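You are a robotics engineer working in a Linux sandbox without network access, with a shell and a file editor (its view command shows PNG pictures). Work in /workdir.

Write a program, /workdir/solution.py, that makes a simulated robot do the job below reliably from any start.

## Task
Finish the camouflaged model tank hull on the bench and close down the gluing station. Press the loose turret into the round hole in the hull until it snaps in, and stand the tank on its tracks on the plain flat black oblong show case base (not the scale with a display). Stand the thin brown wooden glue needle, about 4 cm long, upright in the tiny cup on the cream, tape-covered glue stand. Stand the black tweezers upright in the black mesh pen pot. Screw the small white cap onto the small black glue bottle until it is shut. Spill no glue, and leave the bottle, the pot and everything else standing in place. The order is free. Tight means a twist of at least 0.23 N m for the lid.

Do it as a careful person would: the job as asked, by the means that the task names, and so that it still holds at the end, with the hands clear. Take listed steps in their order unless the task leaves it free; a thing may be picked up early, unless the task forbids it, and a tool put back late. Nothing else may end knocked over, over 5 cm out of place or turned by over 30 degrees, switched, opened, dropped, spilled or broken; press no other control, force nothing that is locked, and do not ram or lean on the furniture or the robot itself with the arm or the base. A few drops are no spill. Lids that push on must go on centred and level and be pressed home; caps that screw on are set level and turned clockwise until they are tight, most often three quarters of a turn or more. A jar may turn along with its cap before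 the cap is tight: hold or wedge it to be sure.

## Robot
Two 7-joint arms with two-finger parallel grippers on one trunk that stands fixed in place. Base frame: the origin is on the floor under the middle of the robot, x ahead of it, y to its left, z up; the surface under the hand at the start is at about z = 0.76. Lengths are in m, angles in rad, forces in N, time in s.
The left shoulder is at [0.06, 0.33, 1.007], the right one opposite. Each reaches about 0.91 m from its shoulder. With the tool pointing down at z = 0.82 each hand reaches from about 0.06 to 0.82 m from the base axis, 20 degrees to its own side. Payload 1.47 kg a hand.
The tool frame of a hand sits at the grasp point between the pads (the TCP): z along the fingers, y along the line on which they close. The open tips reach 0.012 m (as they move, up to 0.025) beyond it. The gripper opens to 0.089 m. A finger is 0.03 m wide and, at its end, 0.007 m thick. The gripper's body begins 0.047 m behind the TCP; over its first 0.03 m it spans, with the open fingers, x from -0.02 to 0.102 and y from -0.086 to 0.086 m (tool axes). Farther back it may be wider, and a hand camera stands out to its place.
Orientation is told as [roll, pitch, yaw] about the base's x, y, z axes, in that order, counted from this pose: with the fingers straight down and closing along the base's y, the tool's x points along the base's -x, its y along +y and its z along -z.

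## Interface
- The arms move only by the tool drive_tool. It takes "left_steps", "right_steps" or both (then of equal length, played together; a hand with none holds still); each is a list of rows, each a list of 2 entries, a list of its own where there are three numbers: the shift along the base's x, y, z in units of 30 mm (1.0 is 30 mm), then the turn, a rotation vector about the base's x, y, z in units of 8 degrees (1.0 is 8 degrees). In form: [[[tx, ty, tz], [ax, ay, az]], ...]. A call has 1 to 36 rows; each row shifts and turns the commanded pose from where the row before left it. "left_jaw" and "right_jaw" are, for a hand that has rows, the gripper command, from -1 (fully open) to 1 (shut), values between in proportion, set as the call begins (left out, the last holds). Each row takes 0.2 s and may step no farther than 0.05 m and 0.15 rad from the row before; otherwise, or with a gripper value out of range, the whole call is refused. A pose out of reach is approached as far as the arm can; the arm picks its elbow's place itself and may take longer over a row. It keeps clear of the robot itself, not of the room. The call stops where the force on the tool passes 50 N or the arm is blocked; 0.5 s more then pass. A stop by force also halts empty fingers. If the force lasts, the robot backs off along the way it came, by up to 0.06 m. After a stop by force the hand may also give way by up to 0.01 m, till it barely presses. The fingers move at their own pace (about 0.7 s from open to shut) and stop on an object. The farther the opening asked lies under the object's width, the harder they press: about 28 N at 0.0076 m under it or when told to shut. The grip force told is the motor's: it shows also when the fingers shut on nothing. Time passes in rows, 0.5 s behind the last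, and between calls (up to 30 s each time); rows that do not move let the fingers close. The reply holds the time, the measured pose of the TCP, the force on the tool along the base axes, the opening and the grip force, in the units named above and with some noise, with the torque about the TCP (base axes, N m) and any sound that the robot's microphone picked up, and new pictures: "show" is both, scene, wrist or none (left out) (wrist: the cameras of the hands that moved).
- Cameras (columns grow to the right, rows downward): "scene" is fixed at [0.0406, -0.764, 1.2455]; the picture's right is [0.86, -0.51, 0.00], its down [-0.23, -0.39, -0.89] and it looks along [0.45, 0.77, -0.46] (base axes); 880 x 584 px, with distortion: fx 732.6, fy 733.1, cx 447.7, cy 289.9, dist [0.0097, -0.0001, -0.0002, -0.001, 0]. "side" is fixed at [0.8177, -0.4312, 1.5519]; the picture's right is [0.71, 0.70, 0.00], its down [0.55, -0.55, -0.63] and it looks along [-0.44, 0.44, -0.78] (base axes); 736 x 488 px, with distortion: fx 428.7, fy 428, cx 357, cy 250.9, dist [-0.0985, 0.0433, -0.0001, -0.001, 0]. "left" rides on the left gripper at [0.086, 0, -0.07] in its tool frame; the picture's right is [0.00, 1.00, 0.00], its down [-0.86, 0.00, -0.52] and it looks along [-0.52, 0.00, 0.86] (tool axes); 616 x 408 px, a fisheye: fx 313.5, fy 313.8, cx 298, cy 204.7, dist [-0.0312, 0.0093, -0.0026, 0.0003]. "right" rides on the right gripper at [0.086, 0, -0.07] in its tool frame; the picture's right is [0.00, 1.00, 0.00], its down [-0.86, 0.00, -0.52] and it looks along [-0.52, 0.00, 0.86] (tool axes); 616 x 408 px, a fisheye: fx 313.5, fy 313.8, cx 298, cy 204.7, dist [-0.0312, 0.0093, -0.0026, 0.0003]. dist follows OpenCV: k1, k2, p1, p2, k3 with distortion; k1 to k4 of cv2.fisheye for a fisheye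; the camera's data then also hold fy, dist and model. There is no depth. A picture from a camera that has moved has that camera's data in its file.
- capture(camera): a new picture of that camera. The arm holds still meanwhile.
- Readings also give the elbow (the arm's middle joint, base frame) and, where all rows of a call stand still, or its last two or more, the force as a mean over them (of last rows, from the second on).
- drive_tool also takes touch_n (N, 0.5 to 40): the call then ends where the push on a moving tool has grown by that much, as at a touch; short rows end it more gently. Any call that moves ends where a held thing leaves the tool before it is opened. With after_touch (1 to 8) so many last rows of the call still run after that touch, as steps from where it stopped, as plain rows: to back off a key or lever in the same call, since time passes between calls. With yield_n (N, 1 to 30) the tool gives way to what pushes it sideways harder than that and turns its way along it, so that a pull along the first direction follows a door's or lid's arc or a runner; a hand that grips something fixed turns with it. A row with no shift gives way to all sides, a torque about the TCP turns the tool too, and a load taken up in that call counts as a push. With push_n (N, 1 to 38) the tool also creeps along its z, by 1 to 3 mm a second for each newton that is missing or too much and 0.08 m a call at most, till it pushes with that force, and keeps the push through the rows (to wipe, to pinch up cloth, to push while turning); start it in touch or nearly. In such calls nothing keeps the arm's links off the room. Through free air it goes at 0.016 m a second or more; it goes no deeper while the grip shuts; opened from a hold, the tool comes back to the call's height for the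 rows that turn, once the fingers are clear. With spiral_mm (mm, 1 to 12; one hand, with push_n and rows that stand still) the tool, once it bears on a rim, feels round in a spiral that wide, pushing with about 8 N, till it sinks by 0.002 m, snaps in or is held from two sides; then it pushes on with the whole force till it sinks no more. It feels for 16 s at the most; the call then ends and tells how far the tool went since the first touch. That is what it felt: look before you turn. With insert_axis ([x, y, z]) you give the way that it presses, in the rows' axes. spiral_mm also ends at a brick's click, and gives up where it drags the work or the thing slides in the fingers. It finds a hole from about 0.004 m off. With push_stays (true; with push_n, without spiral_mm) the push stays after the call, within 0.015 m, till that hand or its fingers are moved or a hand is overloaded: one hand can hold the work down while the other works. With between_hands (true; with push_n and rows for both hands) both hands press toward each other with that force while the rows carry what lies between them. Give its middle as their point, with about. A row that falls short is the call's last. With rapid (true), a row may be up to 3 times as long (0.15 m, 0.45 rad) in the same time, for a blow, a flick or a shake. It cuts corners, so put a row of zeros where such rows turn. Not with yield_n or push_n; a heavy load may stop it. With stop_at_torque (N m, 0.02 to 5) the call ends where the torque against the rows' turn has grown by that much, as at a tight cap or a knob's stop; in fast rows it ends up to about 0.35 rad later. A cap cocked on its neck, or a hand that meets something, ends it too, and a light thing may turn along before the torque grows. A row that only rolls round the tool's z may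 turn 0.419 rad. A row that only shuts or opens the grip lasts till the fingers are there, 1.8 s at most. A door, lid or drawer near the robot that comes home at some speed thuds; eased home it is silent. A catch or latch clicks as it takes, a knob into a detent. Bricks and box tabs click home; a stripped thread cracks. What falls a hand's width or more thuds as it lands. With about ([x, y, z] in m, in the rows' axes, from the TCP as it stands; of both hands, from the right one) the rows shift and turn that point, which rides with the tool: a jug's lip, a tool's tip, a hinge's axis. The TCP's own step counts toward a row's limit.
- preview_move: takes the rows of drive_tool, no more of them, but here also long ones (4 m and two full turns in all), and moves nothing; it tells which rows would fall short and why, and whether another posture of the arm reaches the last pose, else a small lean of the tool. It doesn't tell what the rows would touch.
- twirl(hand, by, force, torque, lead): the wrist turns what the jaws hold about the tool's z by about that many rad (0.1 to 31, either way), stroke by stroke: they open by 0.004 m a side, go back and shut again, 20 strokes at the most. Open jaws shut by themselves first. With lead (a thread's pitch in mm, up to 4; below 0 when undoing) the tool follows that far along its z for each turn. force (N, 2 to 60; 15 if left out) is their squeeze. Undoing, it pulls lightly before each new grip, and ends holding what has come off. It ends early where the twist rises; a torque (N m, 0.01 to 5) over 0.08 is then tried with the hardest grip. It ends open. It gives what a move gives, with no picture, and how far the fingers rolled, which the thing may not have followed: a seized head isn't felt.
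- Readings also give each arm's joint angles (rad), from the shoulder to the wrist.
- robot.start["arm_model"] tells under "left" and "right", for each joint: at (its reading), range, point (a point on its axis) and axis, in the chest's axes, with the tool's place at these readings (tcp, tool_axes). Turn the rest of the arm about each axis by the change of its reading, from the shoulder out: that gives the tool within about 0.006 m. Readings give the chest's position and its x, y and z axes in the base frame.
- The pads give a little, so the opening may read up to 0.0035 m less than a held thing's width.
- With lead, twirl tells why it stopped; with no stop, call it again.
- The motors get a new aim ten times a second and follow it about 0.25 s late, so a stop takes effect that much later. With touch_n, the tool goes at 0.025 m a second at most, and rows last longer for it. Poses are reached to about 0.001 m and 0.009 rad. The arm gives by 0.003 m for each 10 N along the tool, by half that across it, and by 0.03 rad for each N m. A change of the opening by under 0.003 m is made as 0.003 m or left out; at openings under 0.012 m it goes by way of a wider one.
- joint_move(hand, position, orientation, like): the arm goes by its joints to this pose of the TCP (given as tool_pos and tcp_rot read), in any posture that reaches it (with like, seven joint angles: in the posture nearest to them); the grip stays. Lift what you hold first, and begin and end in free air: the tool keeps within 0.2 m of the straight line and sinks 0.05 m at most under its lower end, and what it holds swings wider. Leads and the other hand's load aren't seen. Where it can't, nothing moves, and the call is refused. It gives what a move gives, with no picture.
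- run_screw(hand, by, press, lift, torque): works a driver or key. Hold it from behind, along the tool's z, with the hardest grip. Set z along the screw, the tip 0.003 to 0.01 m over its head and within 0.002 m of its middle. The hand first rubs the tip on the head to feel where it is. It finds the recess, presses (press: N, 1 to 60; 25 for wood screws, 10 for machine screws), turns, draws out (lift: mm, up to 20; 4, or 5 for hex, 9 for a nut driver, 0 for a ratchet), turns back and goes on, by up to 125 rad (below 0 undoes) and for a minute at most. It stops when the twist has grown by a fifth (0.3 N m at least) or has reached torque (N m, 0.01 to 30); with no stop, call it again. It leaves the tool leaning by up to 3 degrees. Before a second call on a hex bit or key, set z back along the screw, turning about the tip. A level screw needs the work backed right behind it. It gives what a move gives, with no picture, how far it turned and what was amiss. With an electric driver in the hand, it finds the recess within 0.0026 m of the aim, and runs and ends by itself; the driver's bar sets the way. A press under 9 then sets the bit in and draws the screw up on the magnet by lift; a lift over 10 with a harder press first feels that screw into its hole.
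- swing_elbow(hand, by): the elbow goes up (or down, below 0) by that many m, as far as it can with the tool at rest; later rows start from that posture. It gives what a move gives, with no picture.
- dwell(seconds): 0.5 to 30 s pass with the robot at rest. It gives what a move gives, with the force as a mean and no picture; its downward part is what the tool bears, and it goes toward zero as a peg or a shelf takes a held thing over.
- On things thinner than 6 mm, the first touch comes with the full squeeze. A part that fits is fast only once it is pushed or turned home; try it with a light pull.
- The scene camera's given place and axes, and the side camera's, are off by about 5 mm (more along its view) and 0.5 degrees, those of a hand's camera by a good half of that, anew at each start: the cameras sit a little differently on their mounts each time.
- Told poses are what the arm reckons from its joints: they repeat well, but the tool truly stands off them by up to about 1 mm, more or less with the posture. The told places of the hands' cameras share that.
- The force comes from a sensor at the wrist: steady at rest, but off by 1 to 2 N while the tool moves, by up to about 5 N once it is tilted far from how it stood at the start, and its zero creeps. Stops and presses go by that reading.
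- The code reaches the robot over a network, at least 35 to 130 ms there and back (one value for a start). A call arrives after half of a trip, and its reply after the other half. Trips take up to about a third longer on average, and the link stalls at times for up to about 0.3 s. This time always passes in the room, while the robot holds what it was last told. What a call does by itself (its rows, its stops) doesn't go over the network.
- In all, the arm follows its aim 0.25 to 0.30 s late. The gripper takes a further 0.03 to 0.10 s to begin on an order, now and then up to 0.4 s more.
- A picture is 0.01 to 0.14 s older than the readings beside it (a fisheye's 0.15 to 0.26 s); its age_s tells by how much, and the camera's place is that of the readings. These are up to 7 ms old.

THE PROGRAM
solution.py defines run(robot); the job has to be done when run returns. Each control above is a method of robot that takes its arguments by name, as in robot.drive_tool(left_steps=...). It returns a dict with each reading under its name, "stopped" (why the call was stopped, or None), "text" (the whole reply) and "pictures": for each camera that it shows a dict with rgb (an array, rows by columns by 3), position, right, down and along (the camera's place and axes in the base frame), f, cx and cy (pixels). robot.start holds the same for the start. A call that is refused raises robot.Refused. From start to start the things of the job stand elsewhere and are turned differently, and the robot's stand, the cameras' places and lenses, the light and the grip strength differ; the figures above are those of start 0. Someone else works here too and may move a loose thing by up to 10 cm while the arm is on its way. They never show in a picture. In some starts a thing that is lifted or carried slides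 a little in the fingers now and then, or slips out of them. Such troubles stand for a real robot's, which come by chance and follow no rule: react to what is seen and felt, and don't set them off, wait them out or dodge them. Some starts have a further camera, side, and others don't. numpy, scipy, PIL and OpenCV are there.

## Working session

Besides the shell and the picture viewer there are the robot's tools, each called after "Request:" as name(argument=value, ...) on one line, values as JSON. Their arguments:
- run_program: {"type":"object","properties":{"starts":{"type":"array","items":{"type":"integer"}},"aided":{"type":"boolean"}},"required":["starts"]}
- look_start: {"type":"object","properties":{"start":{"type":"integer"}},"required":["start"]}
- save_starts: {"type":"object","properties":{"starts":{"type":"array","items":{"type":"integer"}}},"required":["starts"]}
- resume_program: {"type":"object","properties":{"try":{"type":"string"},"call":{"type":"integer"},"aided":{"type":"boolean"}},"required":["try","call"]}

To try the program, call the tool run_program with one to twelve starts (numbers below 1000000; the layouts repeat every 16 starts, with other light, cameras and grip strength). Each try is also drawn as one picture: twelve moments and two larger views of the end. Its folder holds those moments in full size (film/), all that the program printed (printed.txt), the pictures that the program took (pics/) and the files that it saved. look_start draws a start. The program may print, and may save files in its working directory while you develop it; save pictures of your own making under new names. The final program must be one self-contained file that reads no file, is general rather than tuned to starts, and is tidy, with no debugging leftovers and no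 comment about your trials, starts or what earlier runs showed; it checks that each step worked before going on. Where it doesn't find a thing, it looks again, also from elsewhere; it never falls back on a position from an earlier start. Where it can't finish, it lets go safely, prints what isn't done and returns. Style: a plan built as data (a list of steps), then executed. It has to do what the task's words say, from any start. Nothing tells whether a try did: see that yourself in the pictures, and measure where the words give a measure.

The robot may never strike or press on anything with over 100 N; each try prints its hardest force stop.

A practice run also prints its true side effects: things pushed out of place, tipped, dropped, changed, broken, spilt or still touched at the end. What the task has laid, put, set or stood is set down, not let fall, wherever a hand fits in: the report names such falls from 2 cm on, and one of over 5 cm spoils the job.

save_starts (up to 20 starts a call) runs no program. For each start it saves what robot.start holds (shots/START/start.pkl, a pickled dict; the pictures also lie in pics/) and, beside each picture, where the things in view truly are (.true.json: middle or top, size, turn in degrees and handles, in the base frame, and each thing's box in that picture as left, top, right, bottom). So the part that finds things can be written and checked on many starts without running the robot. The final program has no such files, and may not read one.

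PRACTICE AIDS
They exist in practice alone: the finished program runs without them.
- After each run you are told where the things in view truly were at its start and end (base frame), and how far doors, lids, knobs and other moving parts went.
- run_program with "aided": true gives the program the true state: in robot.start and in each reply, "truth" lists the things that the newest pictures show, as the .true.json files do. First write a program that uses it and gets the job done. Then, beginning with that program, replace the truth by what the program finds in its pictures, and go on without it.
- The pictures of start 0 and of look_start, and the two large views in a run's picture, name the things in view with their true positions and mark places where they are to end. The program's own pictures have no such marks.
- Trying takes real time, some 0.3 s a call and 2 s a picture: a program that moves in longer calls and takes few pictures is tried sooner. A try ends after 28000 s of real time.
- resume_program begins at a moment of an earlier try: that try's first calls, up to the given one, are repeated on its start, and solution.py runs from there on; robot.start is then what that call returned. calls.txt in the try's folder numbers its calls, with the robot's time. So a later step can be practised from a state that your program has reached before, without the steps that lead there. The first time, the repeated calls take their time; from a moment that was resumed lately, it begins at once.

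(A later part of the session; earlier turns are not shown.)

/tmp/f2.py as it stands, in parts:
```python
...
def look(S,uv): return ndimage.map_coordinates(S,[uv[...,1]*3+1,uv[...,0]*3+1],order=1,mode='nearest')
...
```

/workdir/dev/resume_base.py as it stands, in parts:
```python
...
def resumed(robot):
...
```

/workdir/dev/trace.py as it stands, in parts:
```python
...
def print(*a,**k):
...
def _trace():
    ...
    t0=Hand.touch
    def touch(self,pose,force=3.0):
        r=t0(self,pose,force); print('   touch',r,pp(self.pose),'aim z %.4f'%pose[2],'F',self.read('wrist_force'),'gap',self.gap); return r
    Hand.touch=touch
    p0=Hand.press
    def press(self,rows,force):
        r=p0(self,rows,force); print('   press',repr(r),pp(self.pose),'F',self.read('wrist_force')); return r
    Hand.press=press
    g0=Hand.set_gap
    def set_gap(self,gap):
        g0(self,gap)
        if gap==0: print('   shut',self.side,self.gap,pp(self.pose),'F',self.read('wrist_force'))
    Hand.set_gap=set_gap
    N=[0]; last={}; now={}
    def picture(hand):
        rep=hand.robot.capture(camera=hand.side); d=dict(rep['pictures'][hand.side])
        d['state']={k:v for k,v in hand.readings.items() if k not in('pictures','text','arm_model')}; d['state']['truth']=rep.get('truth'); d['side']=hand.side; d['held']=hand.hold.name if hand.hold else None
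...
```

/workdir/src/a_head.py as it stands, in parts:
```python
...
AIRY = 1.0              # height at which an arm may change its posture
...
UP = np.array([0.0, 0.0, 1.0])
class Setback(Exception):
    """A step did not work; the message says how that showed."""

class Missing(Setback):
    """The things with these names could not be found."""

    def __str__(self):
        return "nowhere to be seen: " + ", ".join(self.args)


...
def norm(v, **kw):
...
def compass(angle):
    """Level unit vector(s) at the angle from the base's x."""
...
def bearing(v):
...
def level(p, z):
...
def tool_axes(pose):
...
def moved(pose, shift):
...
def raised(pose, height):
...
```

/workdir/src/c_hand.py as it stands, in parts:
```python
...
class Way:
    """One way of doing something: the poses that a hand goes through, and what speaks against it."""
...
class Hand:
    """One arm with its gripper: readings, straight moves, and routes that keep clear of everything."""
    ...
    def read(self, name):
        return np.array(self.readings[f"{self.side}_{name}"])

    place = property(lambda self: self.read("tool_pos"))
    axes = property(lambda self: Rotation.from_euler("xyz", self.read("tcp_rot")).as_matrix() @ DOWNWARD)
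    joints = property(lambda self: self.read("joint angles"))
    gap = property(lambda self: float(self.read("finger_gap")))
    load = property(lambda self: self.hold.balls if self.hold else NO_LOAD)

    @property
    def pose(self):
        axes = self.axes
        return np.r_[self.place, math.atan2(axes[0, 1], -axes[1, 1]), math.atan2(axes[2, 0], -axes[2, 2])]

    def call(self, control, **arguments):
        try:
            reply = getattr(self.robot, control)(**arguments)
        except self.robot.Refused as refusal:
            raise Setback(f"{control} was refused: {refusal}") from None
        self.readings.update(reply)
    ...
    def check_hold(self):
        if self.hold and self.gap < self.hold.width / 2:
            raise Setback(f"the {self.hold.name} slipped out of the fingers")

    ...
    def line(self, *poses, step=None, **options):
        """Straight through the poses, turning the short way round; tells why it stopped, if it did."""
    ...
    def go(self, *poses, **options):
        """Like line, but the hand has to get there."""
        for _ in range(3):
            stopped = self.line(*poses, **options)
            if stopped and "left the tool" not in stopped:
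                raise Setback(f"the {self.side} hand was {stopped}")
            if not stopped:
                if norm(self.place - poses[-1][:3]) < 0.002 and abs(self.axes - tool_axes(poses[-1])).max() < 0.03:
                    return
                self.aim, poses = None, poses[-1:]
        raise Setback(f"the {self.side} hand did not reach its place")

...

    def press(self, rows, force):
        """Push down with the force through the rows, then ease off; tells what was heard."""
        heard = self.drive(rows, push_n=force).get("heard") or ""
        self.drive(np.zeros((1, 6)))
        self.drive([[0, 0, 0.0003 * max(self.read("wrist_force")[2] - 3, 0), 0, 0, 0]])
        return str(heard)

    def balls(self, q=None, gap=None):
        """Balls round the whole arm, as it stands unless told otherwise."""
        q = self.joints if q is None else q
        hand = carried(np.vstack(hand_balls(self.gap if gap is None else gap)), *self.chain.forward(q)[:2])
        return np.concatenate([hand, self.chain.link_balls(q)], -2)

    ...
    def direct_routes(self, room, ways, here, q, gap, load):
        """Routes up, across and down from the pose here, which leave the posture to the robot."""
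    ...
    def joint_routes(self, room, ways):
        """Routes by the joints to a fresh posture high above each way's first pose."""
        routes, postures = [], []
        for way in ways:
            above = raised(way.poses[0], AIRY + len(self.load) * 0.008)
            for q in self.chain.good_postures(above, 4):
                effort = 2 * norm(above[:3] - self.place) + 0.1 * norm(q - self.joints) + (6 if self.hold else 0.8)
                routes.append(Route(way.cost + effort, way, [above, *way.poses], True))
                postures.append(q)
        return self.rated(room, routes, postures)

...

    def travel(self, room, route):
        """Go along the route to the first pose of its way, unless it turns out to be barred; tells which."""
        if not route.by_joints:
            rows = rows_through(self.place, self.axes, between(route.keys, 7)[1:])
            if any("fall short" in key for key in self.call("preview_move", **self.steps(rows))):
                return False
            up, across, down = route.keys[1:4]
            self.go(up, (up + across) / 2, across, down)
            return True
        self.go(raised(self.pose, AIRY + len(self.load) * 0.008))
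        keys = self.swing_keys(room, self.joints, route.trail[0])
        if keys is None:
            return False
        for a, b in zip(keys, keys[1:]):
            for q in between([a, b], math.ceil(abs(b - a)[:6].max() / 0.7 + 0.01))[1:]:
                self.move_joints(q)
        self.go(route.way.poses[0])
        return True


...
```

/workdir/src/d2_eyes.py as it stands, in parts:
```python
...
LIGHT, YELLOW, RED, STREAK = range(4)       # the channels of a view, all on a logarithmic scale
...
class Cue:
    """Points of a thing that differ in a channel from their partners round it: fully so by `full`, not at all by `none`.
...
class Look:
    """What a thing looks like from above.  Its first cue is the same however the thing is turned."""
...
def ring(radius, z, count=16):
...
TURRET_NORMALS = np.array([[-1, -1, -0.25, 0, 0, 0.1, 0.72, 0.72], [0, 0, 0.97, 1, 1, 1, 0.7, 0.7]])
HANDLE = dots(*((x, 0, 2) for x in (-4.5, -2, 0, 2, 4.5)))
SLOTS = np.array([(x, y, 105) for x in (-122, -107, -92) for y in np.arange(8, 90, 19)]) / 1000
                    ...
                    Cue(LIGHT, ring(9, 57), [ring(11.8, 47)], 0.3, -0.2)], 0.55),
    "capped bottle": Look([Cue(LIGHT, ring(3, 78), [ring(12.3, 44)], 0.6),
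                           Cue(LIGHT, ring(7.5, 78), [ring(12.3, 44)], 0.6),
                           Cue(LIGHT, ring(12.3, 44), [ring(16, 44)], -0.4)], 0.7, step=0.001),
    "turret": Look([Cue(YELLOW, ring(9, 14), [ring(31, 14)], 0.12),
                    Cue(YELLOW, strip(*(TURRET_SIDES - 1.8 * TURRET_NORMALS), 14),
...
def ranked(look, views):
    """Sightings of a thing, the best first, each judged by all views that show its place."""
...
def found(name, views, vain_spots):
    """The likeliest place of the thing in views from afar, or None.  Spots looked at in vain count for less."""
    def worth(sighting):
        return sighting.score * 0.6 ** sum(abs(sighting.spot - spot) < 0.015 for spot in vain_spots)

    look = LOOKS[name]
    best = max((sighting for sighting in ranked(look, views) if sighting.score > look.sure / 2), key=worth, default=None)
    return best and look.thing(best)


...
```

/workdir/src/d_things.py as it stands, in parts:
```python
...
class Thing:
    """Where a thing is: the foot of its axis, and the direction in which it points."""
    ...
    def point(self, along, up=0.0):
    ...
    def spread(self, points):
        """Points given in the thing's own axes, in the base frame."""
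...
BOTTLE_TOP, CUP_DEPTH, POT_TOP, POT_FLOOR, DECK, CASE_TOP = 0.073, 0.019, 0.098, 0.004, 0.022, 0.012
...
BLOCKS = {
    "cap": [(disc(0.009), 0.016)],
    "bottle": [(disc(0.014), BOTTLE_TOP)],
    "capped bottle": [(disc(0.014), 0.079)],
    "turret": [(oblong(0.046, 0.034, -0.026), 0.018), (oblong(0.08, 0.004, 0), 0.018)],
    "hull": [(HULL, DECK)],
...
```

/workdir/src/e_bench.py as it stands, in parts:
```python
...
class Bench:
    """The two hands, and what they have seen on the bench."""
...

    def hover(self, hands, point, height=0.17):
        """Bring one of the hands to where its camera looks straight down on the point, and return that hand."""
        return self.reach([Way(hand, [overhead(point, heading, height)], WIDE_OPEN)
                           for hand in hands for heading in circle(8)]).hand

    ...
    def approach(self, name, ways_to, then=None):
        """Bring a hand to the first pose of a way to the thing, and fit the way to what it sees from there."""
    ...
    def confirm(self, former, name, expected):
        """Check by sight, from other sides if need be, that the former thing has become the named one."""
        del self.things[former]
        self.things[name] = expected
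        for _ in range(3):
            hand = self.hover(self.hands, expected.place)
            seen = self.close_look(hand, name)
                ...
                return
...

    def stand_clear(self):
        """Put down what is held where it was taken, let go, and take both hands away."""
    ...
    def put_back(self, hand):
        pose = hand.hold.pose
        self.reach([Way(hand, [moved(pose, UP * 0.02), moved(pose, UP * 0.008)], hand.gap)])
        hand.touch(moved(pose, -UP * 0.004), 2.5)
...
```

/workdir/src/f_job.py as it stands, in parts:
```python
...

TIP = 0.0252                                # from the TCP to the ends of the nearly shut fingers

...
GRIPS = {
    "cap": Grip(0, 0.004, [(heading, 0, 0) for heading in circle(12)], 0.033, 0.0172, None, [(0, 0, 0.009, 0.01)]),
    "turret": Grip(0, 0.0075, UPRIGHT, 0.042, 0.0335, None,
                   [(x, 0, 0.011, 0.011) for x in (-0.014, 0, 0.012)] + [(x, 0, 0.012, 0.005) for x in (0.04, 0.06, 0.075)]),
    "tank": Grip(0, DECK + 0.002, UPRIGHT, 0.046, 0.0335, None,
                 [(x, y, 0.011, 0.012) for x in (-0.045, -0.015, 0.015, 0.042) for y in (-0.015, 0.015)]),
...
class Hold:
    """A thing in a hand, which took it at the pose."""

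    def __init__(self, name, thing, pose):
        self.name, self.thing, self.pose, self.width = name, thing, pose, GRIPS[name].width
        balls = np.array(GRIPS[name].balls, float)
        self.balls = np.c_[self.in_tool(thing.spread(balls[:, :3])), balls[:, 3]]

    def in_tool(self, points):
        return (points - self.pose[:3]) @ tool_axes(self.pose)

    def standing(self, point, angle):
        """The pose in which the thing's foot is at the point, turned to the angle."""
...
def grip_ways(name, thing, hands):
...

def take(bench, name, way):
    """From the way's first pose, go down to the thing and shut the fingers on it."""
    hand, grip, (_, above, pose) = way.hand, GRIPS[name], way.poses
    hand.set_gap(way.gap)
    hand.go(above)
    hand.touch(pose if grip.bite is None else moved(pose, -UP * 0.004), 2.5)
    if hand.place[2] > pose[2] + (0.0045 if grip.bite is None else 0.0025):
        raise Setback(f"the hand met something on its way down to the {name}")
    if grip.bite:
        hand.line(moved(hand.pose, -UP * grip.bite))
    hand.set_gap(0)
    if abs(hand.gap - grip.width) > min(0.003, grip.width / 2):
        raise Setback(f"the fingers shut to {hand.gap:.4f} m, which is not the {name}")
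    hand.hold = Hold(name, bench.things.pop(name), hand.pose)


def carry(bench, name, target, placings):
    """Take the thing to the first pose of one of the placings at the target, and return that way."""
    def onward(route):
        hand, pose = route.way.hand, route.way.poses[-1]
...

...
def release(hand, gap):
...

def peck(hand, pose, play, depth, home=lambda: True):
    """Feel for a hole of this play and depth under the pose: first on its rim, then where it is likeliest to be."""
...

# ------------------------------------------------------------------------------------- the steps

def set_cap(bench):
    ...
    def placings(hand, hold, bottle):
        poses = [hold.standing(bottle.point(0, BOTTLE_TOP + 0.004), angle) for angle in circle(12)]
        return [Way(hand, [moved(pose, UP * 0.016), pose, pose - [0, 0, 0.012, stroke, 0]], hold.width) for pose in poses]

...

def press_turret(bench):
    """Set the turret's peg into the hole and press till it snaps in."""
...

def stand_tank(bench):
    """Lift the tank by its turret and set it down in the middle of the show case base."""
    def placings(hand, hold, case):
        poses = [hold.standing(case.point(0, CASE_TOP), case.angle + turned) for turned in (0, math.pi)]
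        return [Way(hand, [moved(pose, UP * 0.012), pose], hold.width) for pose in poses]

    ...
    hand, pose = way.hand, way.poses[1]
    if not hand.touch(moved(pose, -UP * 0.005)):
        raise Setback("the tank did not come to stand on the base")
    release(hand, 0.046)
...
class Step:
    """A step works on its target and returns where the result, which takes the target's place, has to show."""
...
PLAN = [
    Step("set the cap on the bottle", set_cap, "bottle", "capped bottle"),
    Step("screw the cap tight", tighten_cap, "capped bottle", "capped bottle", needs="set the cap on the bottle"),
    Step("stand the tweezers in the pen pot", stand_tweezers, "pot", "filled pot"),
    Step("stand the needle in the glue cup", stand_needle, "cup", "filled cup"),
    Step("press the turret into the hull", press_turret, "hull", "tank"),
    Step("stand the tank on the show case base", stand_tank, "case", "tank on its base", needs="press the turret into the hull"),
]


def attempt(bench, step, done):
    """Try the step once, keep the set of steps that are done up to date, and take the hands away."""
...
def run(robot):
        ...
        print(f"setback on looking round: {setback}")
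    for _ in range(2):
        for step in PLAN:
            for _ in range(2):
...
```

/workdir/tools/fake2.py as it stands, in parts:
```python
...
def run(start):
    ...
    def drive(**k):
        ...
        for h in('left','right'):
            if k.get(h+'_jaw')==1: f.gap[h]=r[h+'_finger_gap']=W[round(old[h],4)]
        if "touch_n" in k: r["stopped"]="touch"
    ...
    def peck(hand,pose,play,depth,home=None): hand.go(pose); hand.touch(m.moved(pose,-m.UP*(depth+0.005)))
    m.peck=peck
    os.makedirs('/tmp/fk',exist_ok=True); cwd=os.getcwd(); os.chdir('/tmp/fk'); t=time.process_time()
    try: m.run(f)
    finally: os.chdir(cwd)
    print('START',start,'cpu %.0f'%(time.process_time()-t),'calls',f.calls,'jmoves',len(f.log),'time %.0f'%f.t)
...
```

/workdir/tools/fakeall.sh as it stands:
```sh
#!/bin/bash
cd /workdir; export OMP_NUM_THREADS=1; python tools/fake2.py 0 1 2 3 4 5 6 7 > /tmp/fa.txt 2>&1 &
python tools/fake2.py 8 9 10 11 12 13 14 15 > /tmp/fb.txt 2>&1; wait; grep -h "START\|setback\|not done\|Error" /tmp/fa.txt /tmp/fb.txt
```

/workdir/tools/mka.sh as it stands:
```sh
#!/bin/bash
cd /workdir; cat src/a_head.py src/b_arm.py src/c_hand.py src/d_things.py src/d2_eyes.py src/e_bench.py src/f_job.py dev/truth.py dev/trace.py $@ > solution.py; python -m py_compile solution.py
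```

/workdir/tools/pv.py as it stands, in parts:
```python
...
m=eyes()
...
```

```bash
cd /workdir && cat > /tmp/x.py <<'E'

def run(robot):
    b=Bench(resumed(robot)); h=b.hands[0]
    def show(rep,tag):
        T={t['name']:t for t in rep.get('truth') or [] if 'centre' in t}
        builtins.print(tag,rep.get('stopped'),rep.get('heard'),np.round(h.place,4),h.gap,h.read('wrist_force'),rep.get('left_mean force'),[(T[k]['centre'],T[k]['foot_top_z'],T[k]['tilt']) for k in('model turret','model tank hull') if k in T])
    def still(tag): show(h.drive([[0]*6],show='wrist'),tag)
    p=h.pose
    h.set_gap(0.046); still('open'); h.go(moved(p,UP*0.02)); h.set_gap(0); h.touch(moved(p,-UP*0.0)); still('touch')
    for f in (12,20,28,36): show(h.drive(np.zeros((8,6)),push_n=f,show='wrist'),'press%d'%f)
    show(h.drive([[0,0,0.004,0,0,0]]*6,show='wrist'),'ease')
    h.set_gap(0.046); h.go(level(p,0.8092).tolist()+p[3:].tolist()); h.set_gap(0)
    for k in range(3):
        show(h.call('dwell',seconds=2),'dwell'); h.drive([[0,0,0.003,0,0,0]]); still('lift')
    show(h.call('dwell',seconds=2),'dwell')
    h.drive([[0,0,-0.003,0,0,0]]*3); h.set_gap(0.046); show(h.call('dwell',seconds=2),'dwell')
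E
sed -i 's/h.go(level(p,0.8092).tolist()+p\[3:\].tolist())/h.go(np.r_[level(p,0.8092),p[3:]])/' /tmp/x.py; tools/mka.sh dev/resume_base.py /tmp/x.py
```

```text
(no output)
```

Request:
resume_program(try="037_start25", call=208, aided=true)

```text
start 25: the program ran to its end; ended at 385 s after 27 calls; force stops 0; side effects: none; picture: runs/040_start25/film.png
truly, at the start (base frame, m): model tank hull middle [0.413, 0.074, 0.771], turned -10.0 degrees; case top [0.38, 0.22, 0.772], turned -90.0 degrees; glue needle middle [0.323, 0.125, 0.762], turned -90.0 degrees; glue cup top [0.381, -0.041, 0.779], turned -90.0 degrees; black tweezers middle [0.321, -0.26, 0.764], turned -177.0 degrees; pen pot top [0.696, -0.252, 0.764], turned -102.0 degrees; lens glue bottle middle [0.555, -0.163, 0.796], turned 74.0 degrees; curing box power switch middle [0.545, -0.365, 0.866], turned to 8.0 degrees (shut 8.0, open -8.0); model stowage box middle [0.455, 0.03, 0.761], turned 20.0 degrees; used foil sheet middle [0.41, -0.212, 0.76], its own corners [[0.359, -0.193, 0.76], [0.373, -0.251, 0.76], [0.46, -0.231, 0.76], [0.447, -0.172, 0.76]], 100% lying open; taped glue stand middle [0.377, -0.039, 0.779], turned -97.0 degrees; show case middle [0.38, 0.22, 0.766], turned -90.0 degrees; foil snippet middle [0.466, 0.008, 0.76], its own corners [[0.458, 0.017, 0.76], [0.456, 0.001, 0.76], [0.474, -0.001, 0.76], [0.476, 0.015, 0.76]], 100% lying open; model road wheel middle [0.426, -0.028, 0.762], turned -69.0 degrees; rolled tape scrap middle [0.412, -0.034, 0.762], turned 7.0 degrees; clear backing film middle [0.338, -0.196, 0.76], its own corners [[0.321, -0.174, 0.76], [0.334, -0.223, 0.76], [0.355, -0.217, 0.76], [0.342, -0.169, 0.76]],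 100% lying open
truly, at the end (base frame, m): model tank hull middle [0.412, 0.073, 0.771], turned -10.0 degrees; case top [0.38, 0.22, 0.772], turned -90.0 degrees; glue needle middle [0.379, -0.04, 0.795], turned -121.0 degrees; glue cup top [0.381, -0.041, 0.779], turned -90.0 degrees; black tweezers middle [0.722, -0.248, 0.833], turned 180.0 degrees; pen pot top [0.696, -0.252, 0.764], turned -102.0 degrees; lens glue bottle middle [0.557, -0.163, 0.796], turned 70.0 degrees; model turret middle [0.405, 0.044, 0.784], turned -13.0 degrees; model stowage box middle [0.455, 0.03, 0.761], turned 20.0 degrees; foil snippet middle [0.466, 0.008, 0.76], its own corners [[0.458, 0.017, 0.76], [0.456, 0.001, 0.76], [0.474, -0.001, 0.76], [0.476, 0.015, 0.76]], 100% lying open; model road wheel middle [0.426, -0.028, 0.762], turned -69.0 degrees; foil snippet middle [0.465, -0.012, 0.76], its own corners [[0.455, -0.008, 0.76], [0.457, -0.02, 0.76], [0.475, -0.016, 0.76], [0.473, -0.004, 0.76]], 100% lying open; rolled tape scrap middle [0.412, -0.034, 0.762], turned 7.0 degrees; taped glue stand middle [0.377, -0.039, 0.779], turned -97.0 degrees; foil offcut middle [0.508, 0.001, 0.76], its own corners [[0.48, 0.041, 0.76], [0.489, -0.043, 0.76], [0.533, -0.039, 0.76], [0.535, 0.047, 0.76]], 100% lying open; small parts tin middle [0.43, -0.066, 0.769], turned -90.0 degrees
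truly, parts that move: curing box power switch turns from 8 (shut) to -8 (open) degrees: 8 at the start, 8 to 8 on the way, 8 at the end
64 [-0.1  0.2 -0.2] [0.14, 0.3, -0.08] [([0.405, 0.045, 0.785], [0.777, 0.794], 0), ([0.412, 0.074, 0.771], [0.76, 0.782], 0)]
touch None None [0.4107 0.0706 0.8186] 0.0 [-0.3  0.5  0.6] [-0.07, 0.44, 0.73] [([0.405, 0.045, 0.785], [0.777, 0.794], 0), ([0.412, 0.074, 0.771], [0.76, 0.782], 0)]
press12 None None [0.4117 0.07   0.818 ] 0.0 [-2.9  1.6 11.9] [-3.0, 1.76, 11.47] [([0.406, 0.044, 0.785], [0.776, 0.794], 0), ([0.412, 0.074, 0.771], [0.76, 0.782], 0)]
press20 None snap [0.4118 0.0697 0.8175] 0.0 [-5.7  2.6 19.6] [-5.84, 2.68, 19.01] [([0.406, 0.044, 0.784], [0.775, 0.793], 0), ([0.413, 0.074, 0.771], [0.76, 0.782], 0)]
press28 None None [0.4123 0.0697 0.8172] 0.0 [-9.1  3.4 27.3] [-9.38, 3.65, 27.49] [([0.406, 0.044, 0.784], [0.775, 0.793], 0), ([0.413, 0.074, 0.771], [0.76, 0.782], 0)]
press36 None None [0.4129 0.0693 0.8173] 0.0 [-10.7   5.1  36.6] [-10.4, 4.91, 35.56] [([0.407, 0.044, 0.784], [0.775, 0.793], 0), ([0.414, 0.073, 0.771], [0.76, 0.782], 0)]
ease None None [0.4104 0.0705 0.8263] 0.0 [ 0.   0.6 -0.4] None [([0.406, 0.044, 0.784], [0.775, 0.793], 0), ([0.413, 0.073, 0.771], [0.76, 0.782], 0)]
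dwell None None [0.4116 0.07   0.8094] 0.0352 [ 0.3  0.2 -0.1] [0.22, 0.13, -0.15] [([0.405, 0.044, 0.784], [0.775, 0.793], 0), ([0.412, 0.074, 0.771], [0.76, 0.782], 0)]
lift None None [0.4113 0.0698 0.8115] 0.0352 [ 0.1  0.2 -1.2] [0.15, 0.35, -1.24] [([0.405, 0.044, 0.786], [0.778, 0.795], 0), ([0.412, 0.074, 0.773], [0.762, 0.785], 0)]
dwell None None [0.4113 0.0698 0.8115] 0.0352 [ 0.2  0.3 -1.2] [0.12, 0.31, -1.22] [([0.405, 0.044, 0.786], [0.778, 0.795], 0), ([0.412, 0.074, 0.773], [0.762, 0.785], 0)]
lift None None [0.412  0.0695 0.8145] 0.0352 [-0.1  0.2 -1.2] [-0.1, 0.3, -1.27] [([0.406, 0.044, 0.789], [0.78, 0.798], 0), ([0.413, 0.073, 0.776], [0.765, 0.788], 0)]
dwell None None [0.412  0.0695 0.8145] 0.0352 [-0.2  0.4 -1.3] [-0.13, 0.31, -1.27] [([0.406, 0.044, 0.789], [0.78, 0.798], 0), ([0.413, 0.073, 0.776], [0.765, 0.788], 0)]
lift None None [0.4117 0.0694 0.8179] 0.0352 [-0.2  0.3 -1.3] [-0.09, 0.27, -1.35] [([0.406, 0.044, 0.793], [0.784, 0.802], 0), ([0.412, 0.073, 0.78], [0.768, 0.791], 0)]
dwell None None [0.4117 0.0694 0.8179] 0.0352 [-0.3  0.3 -1.2] [-0.13, 0.29, -1.36] [([0.406, 0.044, 0.793], [0.784, 0.802], 0), ([0.412, 0.073, 0.78], [0.768, 0.791], 0)]
dwell None None [0.4117 0.0692 0.8095] 0.046 [ 0.   0.4 -0.1] [0.0, 0.26, -0.13] [([0.405, 0.044, 0.784], [0.775, 0.793], 0), ([0.412, 0.073, 0.771], [0.76, 0.782], 0)]
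```

```bash
cd /workdir && for f in runs/0[23]*/printed.txt runs/0[23]*/trace.txt; do if grep -q "slipped" $f 2>/dev/null; then case $f in runs/037*) continue;; esac; echo == $f; grep -h -B2 -A14 -m1 "slipped" $f | grep -v "reach ()" | cut -c1-150 | head -6; fi; done 2>/dev/null | head -70
```

```text
== runs/031_start6/printed.txt
   touch False [0.5117 0.2076 0.81  ] [96.  0.] aim z 0.8092 F [ 0.2 -0.2 -0.6] gap 0.0461
   shut left 0.0349 [0.5118 0.2076 0.8102] [96.  0.] F [ 0.3 -0.1 -0.4]
setback, stand the tank on the show case base: the tank slipped out of the fingers
      [20 t=286] model tank hull: [0.51, 0.209, 0.771] 6.0 -> [0.512, 0.214, 0.771] 6.0 tilt 0
      [20 t=286] model turret: [0.515, 0.18, 0.784] 7.0 -> [0.515, 0.184, 0.784] 6.0 tilt 0
      [24 t=301] lid: [0.412, -0.243, 0.829] 75.0 -> [0.412, -0.243, 0.829] 2.0 tilt 0
```

```bash
cd /workdir && grep -l "slip\|left the tool" runs/0*/printed.txt runs/0*/trace.txt 2>/dev/null; grep -h "setback" runs/035*/trace.txt runs/031*/printed.txt runs/02*/printed.txt | sort | uniq -c | sort -rn | cut -c1-150 | head -20; grep -B8 -A8 "setback" runs/035_start10/trace.txt | cut -c1-150 | head -30
```

```text
runs/013_start0/printed.txt
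runs/014_start0/printed.txt
runs/015_start0/printed.txt
runs/018_start0/printed.txt
runs/019_start0/printed.txt
runs/020_start0/printed.txt
runs/023_start0/printed.txt
runs/031_start6/printed.txt
runs/035_start10/printed.txt
runs/035_start6/printed.txt
runs/037_start21/printed.txt
runs/037_start22/printed.txt
runs/037_start25/printed.txt
runs/038_start25/printed.txt
runs/035_start10/trace.txt
runs/035_start6/trace.txt
runs/037_start21/trace.txt
runs/037_start22/trace.txt
runs/037_start25/trace.txt
     10 setback on standing clear: drive_tool was refused: row 1 steps farther than a row can; nothing moved
      8 setback, stand the needle in the glue cup: the right arm was at the end of its reach
      4 setback, stand the tweezers in the pen pot: drive_tool was refused: row 1 steps farther than a row can; nothing moved
      4 setback, press the turret into the hull: the turret would not go in
      3 setback, stand the needle in the glue cup: drive_tool was refused: row 1 steps farther than a row can; nothing moved
      3 setback on standing clear: the right arm was at the end of its reach
      1 setback, stand the tweezers in the pen pot: the right arm was at the end of its reach
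      1 setback, stand the tweezers in the pen pot: the left arm was stopped (left hand): the held thing left the tool; the commanded pose is now the 
      1 setback, stand the tweezers in the pen pot: the fingers shut to 0.0031 m, which is not the tweezers
      1 setback, stand the tank on the show case base: the tank slipped out of the fingers
      1 setback, stand the needle in the glue cup: the right arm was stopped (right hand): the held thing left the tool; the commanded pose is now the
      [22 t=300] model turret: [0.291, 0.278, 0.818] -92.0 -> [0.291, 0.278, 0.796] -92.0 tilt 0
done: stand the tank on the show case base
   reach () left [0.3  0.44 1.12] [90. 31.] ->  cost 0.0 cpu 0.1 t 303
   reach ('pot',) left [ 0.6274 -0.1514  0.8707] [315.  31.] ->  cost 0.5 cpu 0.1 t 314
      [23 t=314] lid: [0.53, -0.12, 0.829] -165.0 -> [0.529, -0.12, 0.829] 128.0 tilt 0
   reach ('tweezers',) left [ 0.2322 -0.0347  0.8257] [262.  31.] -> [ 0.2192 -0.1275  0.7852] [262.   0.] cost 0.0 cpu 1.6 t 319
   touch True [ 0.2189 -0.1284  0.7854] [-98.   0.] aim z 0.7812 F [0.2 0.3 0.8] gap 0.0195
   shut left 0.0029 [ 0.2186 -0.1286  0.7848] [-98.   0.] F [ 0.7 -0.4  1.2]
setback, stand the tweezers in the pen pot: the left arm was stopped (left hand): the held thing left the tool; the commanded pose is now the measured
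   reach () left [0.3  0.44 1.12] [225.  31.] ->  cost 0.0 cpu 0.1 t 339
   reach () left [0.3566 0.3566 0.9757] [225.  31.] ->  cost 0.0 cpu 0.1 t 343
      [25 t=343] black tweezers: [0.227, -0.072, 0.764] 82.0 -> [0.321, -0.087, 0.765] 62.0 tilt 0
   reach () left [0.58   0.3677 0.9757] [270.  31.] ->  cost 0.0 cpu 0.1 t 346
   reach () left [0.58   0.1377 0.9757] [270.  31.] ->  cost 0.0 cpu 0.1 t 349
   reach () left [0.3566 0.1266 0.9757] [225.  31.] ->  cost 0.0 cpu 0.1 t 352
   reach () left [0.3  0.44 1.12] [225.  31.] ->  cost 0.0 cpu 0.1 t 356
   reach () right [ 0.3566 -0.3566  0.9757] [135.  31.] ->  cost 0.0 cpu 0.1 t 359
```

```bash
cd /workdir && export OMP_NUM_THREADS=1 && python - <<'E'
def sub(f,*pairs):
    s=open(f).read()
    for a,b in pairs:
        assert s.count(a)==1,(f,a,s.count(a)); s=s.replace(a,b)
    open(f,'w').write(s)
def cut(f,a,b,new):
    s=open(f).read(); i=s.index(a); j=s.index(b,i) if b else len(s); open(f,'w').write(s[:i]+new+s[j:])
open('/workdir/tools/ed.py','w').write('''def sub(f,*pairs):
    s=open(f).read()
    for a,b in pairs:
        assert s.count(a)==1,(f,a,s.count(a)); s=s.replace(a,b)
    open(f,'w').write(s)
def cut(f,a,b,new):
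    s=open(f).read(); i=s.index(a); j=s.index(b,i) if b else len(s); open(f,'w').write(s[:i]+new+s[j:])
''')
sub('src/a_head.py',('class Missing(Setback):','''class Slip(Setback):
    """A thing has left the fingers."""


class Missing(Setback):'''))
sub('src/c_hand.py',('raise Setback(f"the {self.hold.name} slipped','raise Slip(f"the {self.hold.name} slipped'),
 ('''        self.go(raised(self.pose, AIRY + len(self.load) * 0.008))
        keys''','''        self.rise(room)
        keys'''),
 ('''            above = raised(way.poses[0], AIRY + len(self.load) * 0.008)
''','''            above = raised(way.poses[0], self.airy)
'''),
 ('''
    @property
    def pose''','''    airy = property(lambda self: AIRY + len(self.load) * 0.008)

    @property
    def pose'''),
 ('''    def travel(self, room, route):''','''    def rise(self, room):
        """Up to where the posture may change, and toward the shoulder if the arm is too short otherwise."""
        top, inward = raised(self.pose, self.airy), compass(bearing(self.chain.shoulder - self.place))
        for pull in (0, 0.06, 0.12, 0.18):
            way = Way(self, [moved(top, inward * pull)], self.gap)
            for route in self.direct_routes(room, [way], self.pose, self.joints, self.gap, self.load):
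                return self.go(*route.keys[1:])
        return self.go(top)

    def travel(self, room, route):'''))
cut('src/c_hand.py','    def press(self','    def balls(','''    def press(self, rows, force):
        """Push down with the force through the rows, then ease off."""
        self.drive(rows, push_n=force)
        self.drive([[0, 0, 0.0003 * max(self.lift() - 3, 0), 0, 0, 0]])

    def lift(self):
        """The steady upward force on the hand."""
        self.drive(np.zeros((4, 6)))
        return self.read("mean force")[2]

''')
cut('src/d2_eyes.py','    "capped bottle": Look','    "turret": Look','''    "capped bottle": Look([Cue(LIGHT, ring(3, 78), SHOULDERS, 0.6), Cue(LIGHT, ring(7.5, 78), SHOULDERS, 0.6),
                           Cue(LIGHT, ring(17, 44), SHOULDERS, 0.4)], 0.6, step=0.001),
''')
sub('src/d2_eyes.py',('HANDLE = ','SHOULDERS = [ring(radius, 44) for radius in (11.6, 12.4, 13.2)]\nHANDLE = '),
 ('''    best = max((sighting for sighting in ranked(look, views) if sighting.score > look.sure / 2), key=worth, default=None)
    return best and look.thing(best)''','''    best = max(ranked(look, views), key=worth, default=None)
    return look.thing(best) if best and worth(best) > look.sure / 2 else None'''),
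 ('sighting.score * 0.6 **','sighting.score * 0.7 **'))
sub('src/e_bench.py',('def hover(self, hands, point, height=0.17):','def hover(self, hands, point, height):'),
 ('self.hover(self.hands, expected.place)','self.hover(self.hands, expected.place, 0.15 + max(height for _, height in BLOCKS[name]))'),
 ('[moved(pose, UP * 0.02), moved(pose, UP * 0.008)], hand.gap)])','[moved(pose, UP * 0.07), moved(pose, UP * 0.008)], hand.gap)])'))
f='src/f_job.py'
cut(f,'    def __init__(self, name, thing, pose):','    def in_tool','''    def __init__(self, name, thing, pose):
        grip, across = GRIPS[name], tool_axes(pose)[:, 1]
        centring = across * (across @ (pose[:3] - thing.point(grip.along)))
        self.name, self.thing, self.pose, self.width = name, Thing(thing.place + centring, thing.angle), pose, grip.width
        balls = np.array(grip.balls, float)
        self.balls = np.c_[self.in_tool(self.thing.spread(balls[:, :3])), balls[:, 3]]

''')
cut(f,'def take(','def carry','''def take(bench, name, way):
    """From the way's first pose, go down to the thing, which may lie on top of something, and shut the fingers."""
    hand, grip, (_, above, pose) = way.hand, GRIPS[name], way.poses
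    hand.set_gap(way.gap)
    hand.go(above)
    hand.touch(pose if grip.bite is None else moved(pose, -UP * 0.004), 2.5)
    higher = max(hand.place[2] - pose[2] - 0.0015, 0)
    if higher > 0.027:
        raise Setback(f"the hand met something on its way down to the {name}")
    if grip.bite:
        hand.line(moved(hand.pose, -UP * grip.bite))
    hand.set_gap(0)
    if not 0.5 < hand.gap / grip.width < 1.5:
        raise Setback(f"the fingers shut to {hand.gap:.4f} m, which is not the {name}")
    thing = bench.things.pop(name)
    hand.hold = Hold(name, Thing(thing.point(0, higher), thing.angle), hand.pose)


''')
cut(f,'def peck(','# ------------------------------------------------------------------------------------- the steps','''def peck(hand, pose, play, depth):
    """Feel for a hole whose rim the load would meet at the pose: first on the rim, then where it is likeliest to be."""
    spots = np.mgrid[-4:4.1:0.25, -4:4.1:0.25, :1].reshape(3, -1).T * play
    chance = np.exp(-norm(spots) / play)
    near = norm(spots[:, None] - spots) < play
    rim, height, spot = pose[2], hand.place[2], tool_axes(pose)[:, 1] * 5 * play
    for _ in range(28):
        hand.go(raised(hand.pose, height), raised(moved(pose, spot), height))
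        if not hand.touch(moved(pose, spot - UP * (depth + 0.008))):
            raise Setback(f"there was nothing under the {hand.hold.name}")
        if hand.place[2] < rim - 0.7 * depth:
            return
        rim = max(rim, hand.place[2])
        chance[norm((pose[:3] + spots - hand.place)[:, :2]) < play] *= 0.2
        height, spot = rim + 0.004, spots[(near @ chance).argmax()]
    raise Setback(f"the {hand.hold.name} would not go in")


''')
sub(f,('''bottle.point(0, BOTTLE_TOP + 0.004), angle)''','''bottle.point(0, BOTTLE_TOP), angle)'''),
 ('[moved(pose, UP * 0.016), pose, pose - [0, 0, 0.012, stroke, 0]]','[moved(pose, UP * 0.02), pose, pose - [0, 0, 0.01, stroke, 0]]'))
cut(f,'def press_turret','def stand_tank','''def set_turret(bench):
    """Set the turret's peg into the hole, with the gun forward if the arm can."""
    def placings(hand, hold, hull):
        poses = [hold.standing(hull.point(0, DECK), hull.angle + turned) for turned in (0, math.pi)]
        return [Way(hand, [moved(pose, UP * 0.016), moved(pose, UP * 0.005)], hold.width, cost) for pose, cost in zip(poses, (0, 3))]

    way = carry(bench, "turret", "hull", placings)
    peck(way.hand, moved(way.poses[1], -UP * 0.005), PEG_PLAY, PEG_LENGTH)
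    release(way.hand, 0.046)
    return bench.things["hull"]


def press_turret(bench):
    """Press on the turret with the shut fingers, then lift it a little: once it has snapped in, the hull comes along."""
    way = bench.approach("tank", lambda tank: grip_ways("tank", tank, bench.hands))
    hand, tank, (_, above, pose) = way.hand, bench.things["tank"], way.poses
    for _ in range(3):
        hand.go(above)
        hand.set_gap(0)
        if not hand.touch(pose):
            raise Setback("there was no turret under the fingers")
        hand.press(np.zeros((12, 6)), 34)
        hand.go(above)
        unloaded = hand.lift()
        take(bench, "tank", way)
        bench.things["tank"], seat = tank, hand.pose
        hand.go(moved(seat, UP * 0.004))
        if unloaded - hand.lift() > 0.65:
            hand.touch(moved(seat, -UP * 0.002))
            release(hand, 0.046)
            return tank
        hand.go(moved(seat, UP * 0.012))
        peck(hand, moved(pose, UP * PEG_LENGTH), PEG_PLAY, PEG_LENGTH)
        release(hand, 0.046)
    raise Setback("the turret did not snap in")


''')
sub(f,('TIP = 0.0252 ','PEG_PLAY, PEG_LENGTH = 0.0012, 0.0048       # of the turret in its hole\nTIP = 0.0252 '),
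 ('''        return [Way(hand, [moved(pose, UP * 0.012), pose], hold.width) for pose in poses]''','''        return [Way(hand, [moved(pose, UP * 0.016), pose], hold.width) for pose in poses]'''),
 ('''hand.touch(moved(pose, -UP * 0.005)):
        raise Setback("the tank did not''','''hand.touch(moved(pose, -UP * 0.008)):
        raise Setback("the tank did not'''),
 ('''    Step("press the turret into the hull", press_turret, "hull", "tank"),
    Step("stand the tank on the show case base", stand_tank, "case", "tank on its base", needs="press the turret into the hull"),
''','''    Step("set the turret into the hull", set_turret, "hull", "tank"),
    Step("press the turret home", press_turret, "tank", "tank", needs="set the turret into the hull"),
    Step("stand the tank on the show case base", stand_tank, "case", "tank on its base", needs="press the turret home"),
'''))
cut(f,'def attempt','def run','''def work(bench, step):
    """Do the step and check its result.  A thing that slips on the way may still have come to where it belongs."""
    try:
        expected = step.do(bench)
    except Slip as slip:
        if step.target == step.result:
            raise
        print(f"setback, {step.name}: {slip}")
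        bench.stand_clear()
        expected = bench.things[step.target]
    bench.confirm(step.target, step.result, expected)


def attempt(bench, step, done):
    """Try the step once, keep the set of steps that are done up to date, and take the hands away."""
    bench.tried.clear()
    try:
        work(bench, step)
        done.add(step.name)
        print(f"done: {step.name}")
    except Setback as setback:
        print(f"setback, {step.name}: {setback}")
        bench.mishaps += bench.tried
        for earlier in PLAN:
            if isinstance(setback, Missing) and earlier.result in setback.args:
                done.discard(earlier.name)
                bench.things.pop(earlier.result, None)
    try:
        bench.stand_clear()
    except Setback as setback:
        print(f"setback on standing clear: {setback}")


''')
sub(f,('''    for _ in range(2):
        for step in PLAN:''','''    for _ in range(3):
        for step in PLAN:'''))
sub('dev/trace.py',("r=p0(self,rows,force); print('   press',repr(r),","r=p0(self,rows,force); print('   press',"),
 ("    g0=Hand.set_gap","""    c0=Hand.call
    def call(self,control,**k):
        r=c0(self,control,**k)
        if r.get('heard'): print('   heard',r['heard'],'t %.0f'%r['time_s'])
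        return r
    Hand.call=call
    li0=Hand.lift
    def lift(self):
        r=li0(self); print('   lift',r); return r
    Hand.lift=lift
    g0=Hand.set_gap"""))
sub('tools/fake2.py',("    m.peck=peck\n","    m.peck=peck\n    def lift(h): return -1.2 if h.hold else 0\n    m.Hand.lift=lift\n"),("W[round(old[h],4)]","W.get(round(old[h],4),0)"))
E
tools/mka.sh; RUNS='runs/03[0157]_start*' python tools/evc.py "capped bottle"; tools/fakeall.sh
```

```text
capped bottle n44 min 0.36 (037s22:171) med 1.00 alt-gap 0.36 (037s22:171) neg 0.00 | own [ 0.1 -0.1  0. ] sd [0.8 1.  0. ] | hand [0.5 0.2] sd [0.9 0.8] | max 4.4 (037s22:171) 0 deg
START 0 cpu 25 calls 203 jmoves 53 time 390
setback, stand the tweezers in the pen pot: no arm can get there
setback, stand the tweezers in the pen pot: no arm can get there
START 1 cpu 26 calls 192 jmoves 39 time 369
START 2 cpu 33 calls 186 jmoves 39 time 365
START 3 cpu 30 calls 173 jmoves 27 time 332
START 4 cpu 33 calls 187 jmoves 40 time 365
START 5 cpu 33 calls 173 jmoves 28 time 341
START 6 cpu 41 calls 159 jmoves 18 time 321
START 7 cpu 41 calls 182 jmoves 34 time 350
START 8 cpu 20 calls 193 jmoves 42 time 364
START 9 cpu 32 calls 180 jmoves 35 time 346
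START 10 cpu 33 calls 175 jmoves 30 time 340
START 11 cpu 33 calls 188 jmoves 40 time 363
START 12 cpu 33 calls 173 jmoves 27 time 340
START 13 cpu 21 calls 182 jmoves 36 time 356
START 14 cpu 33 calls 177 jmoves 32 time 345
START 15 cpu 29 calls 176 jmoves 29 time 337
```

```bash
cd /workdir; ls; ls src dev tools; wc -l src/*.py; cat tools/mkf.sh tools/mka.sh
```

```text
__pycache__
dev
pics
runs
shots
solution.py
src
start0
tools
view
dev:
aid.py
arm.py
base.py
cam.py
e1.py
e10.py
e11.py
e12.py
e13.py
e14.py
e15.py
e16.py
e17.py
e18.py
e19.py
e2.py
e20.py
e21.py
e22.py
e3.py
e4.py
e5.py
e6.py
e7.py
e8.py
e9.py
eyes_aided.py
kin.py
old_c_hand.py
p.py
resume_base.py
trace.py
truth.py
why.py

src:
a_head.py
b_arm.py
c_hand.py
d2_eyes.py
d_things.py
e_bench.py
f_job.py

tools:
at.py
ba.py
cands.py
crops.py
cues.py
dbg.py
ed.py
evc.py
evs.py
fake.py
fake2.py
fakeall.sh
fk0.py
grip.py
lib.py
mk.sh
mka.sh
mkf.sh
mont.py
moved.py
pk.py
pv.py
stack.sh
summ.py
zoom.py
  116 src/a_head.py
  172 src/b_arm.py
  340 src/c_hand.py
  306 src/d2_eyes.py
   47 src/d_things.py
  156 src/e_bench.py
  375 src/f_job.py
 1512 total
#!/bin/bash
cd /workdir; cat src/a_head.py src/b_arm.py src/c_hand.py src/d_things.py src/d2_eyes.py src/e_bench.py src/f_job.py > solution.py; python -m py_compile solution.py
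#!/bin/bash
cd /workdir; cat src/a_head.py src/b_arm.py src/c_hand.py src/d_things.py src/d2_eyes.py src/e_bench.py src/f_job.py dev/truth.py dev/trace.py $@ > solution.py; python -m py_compile solution.py
```

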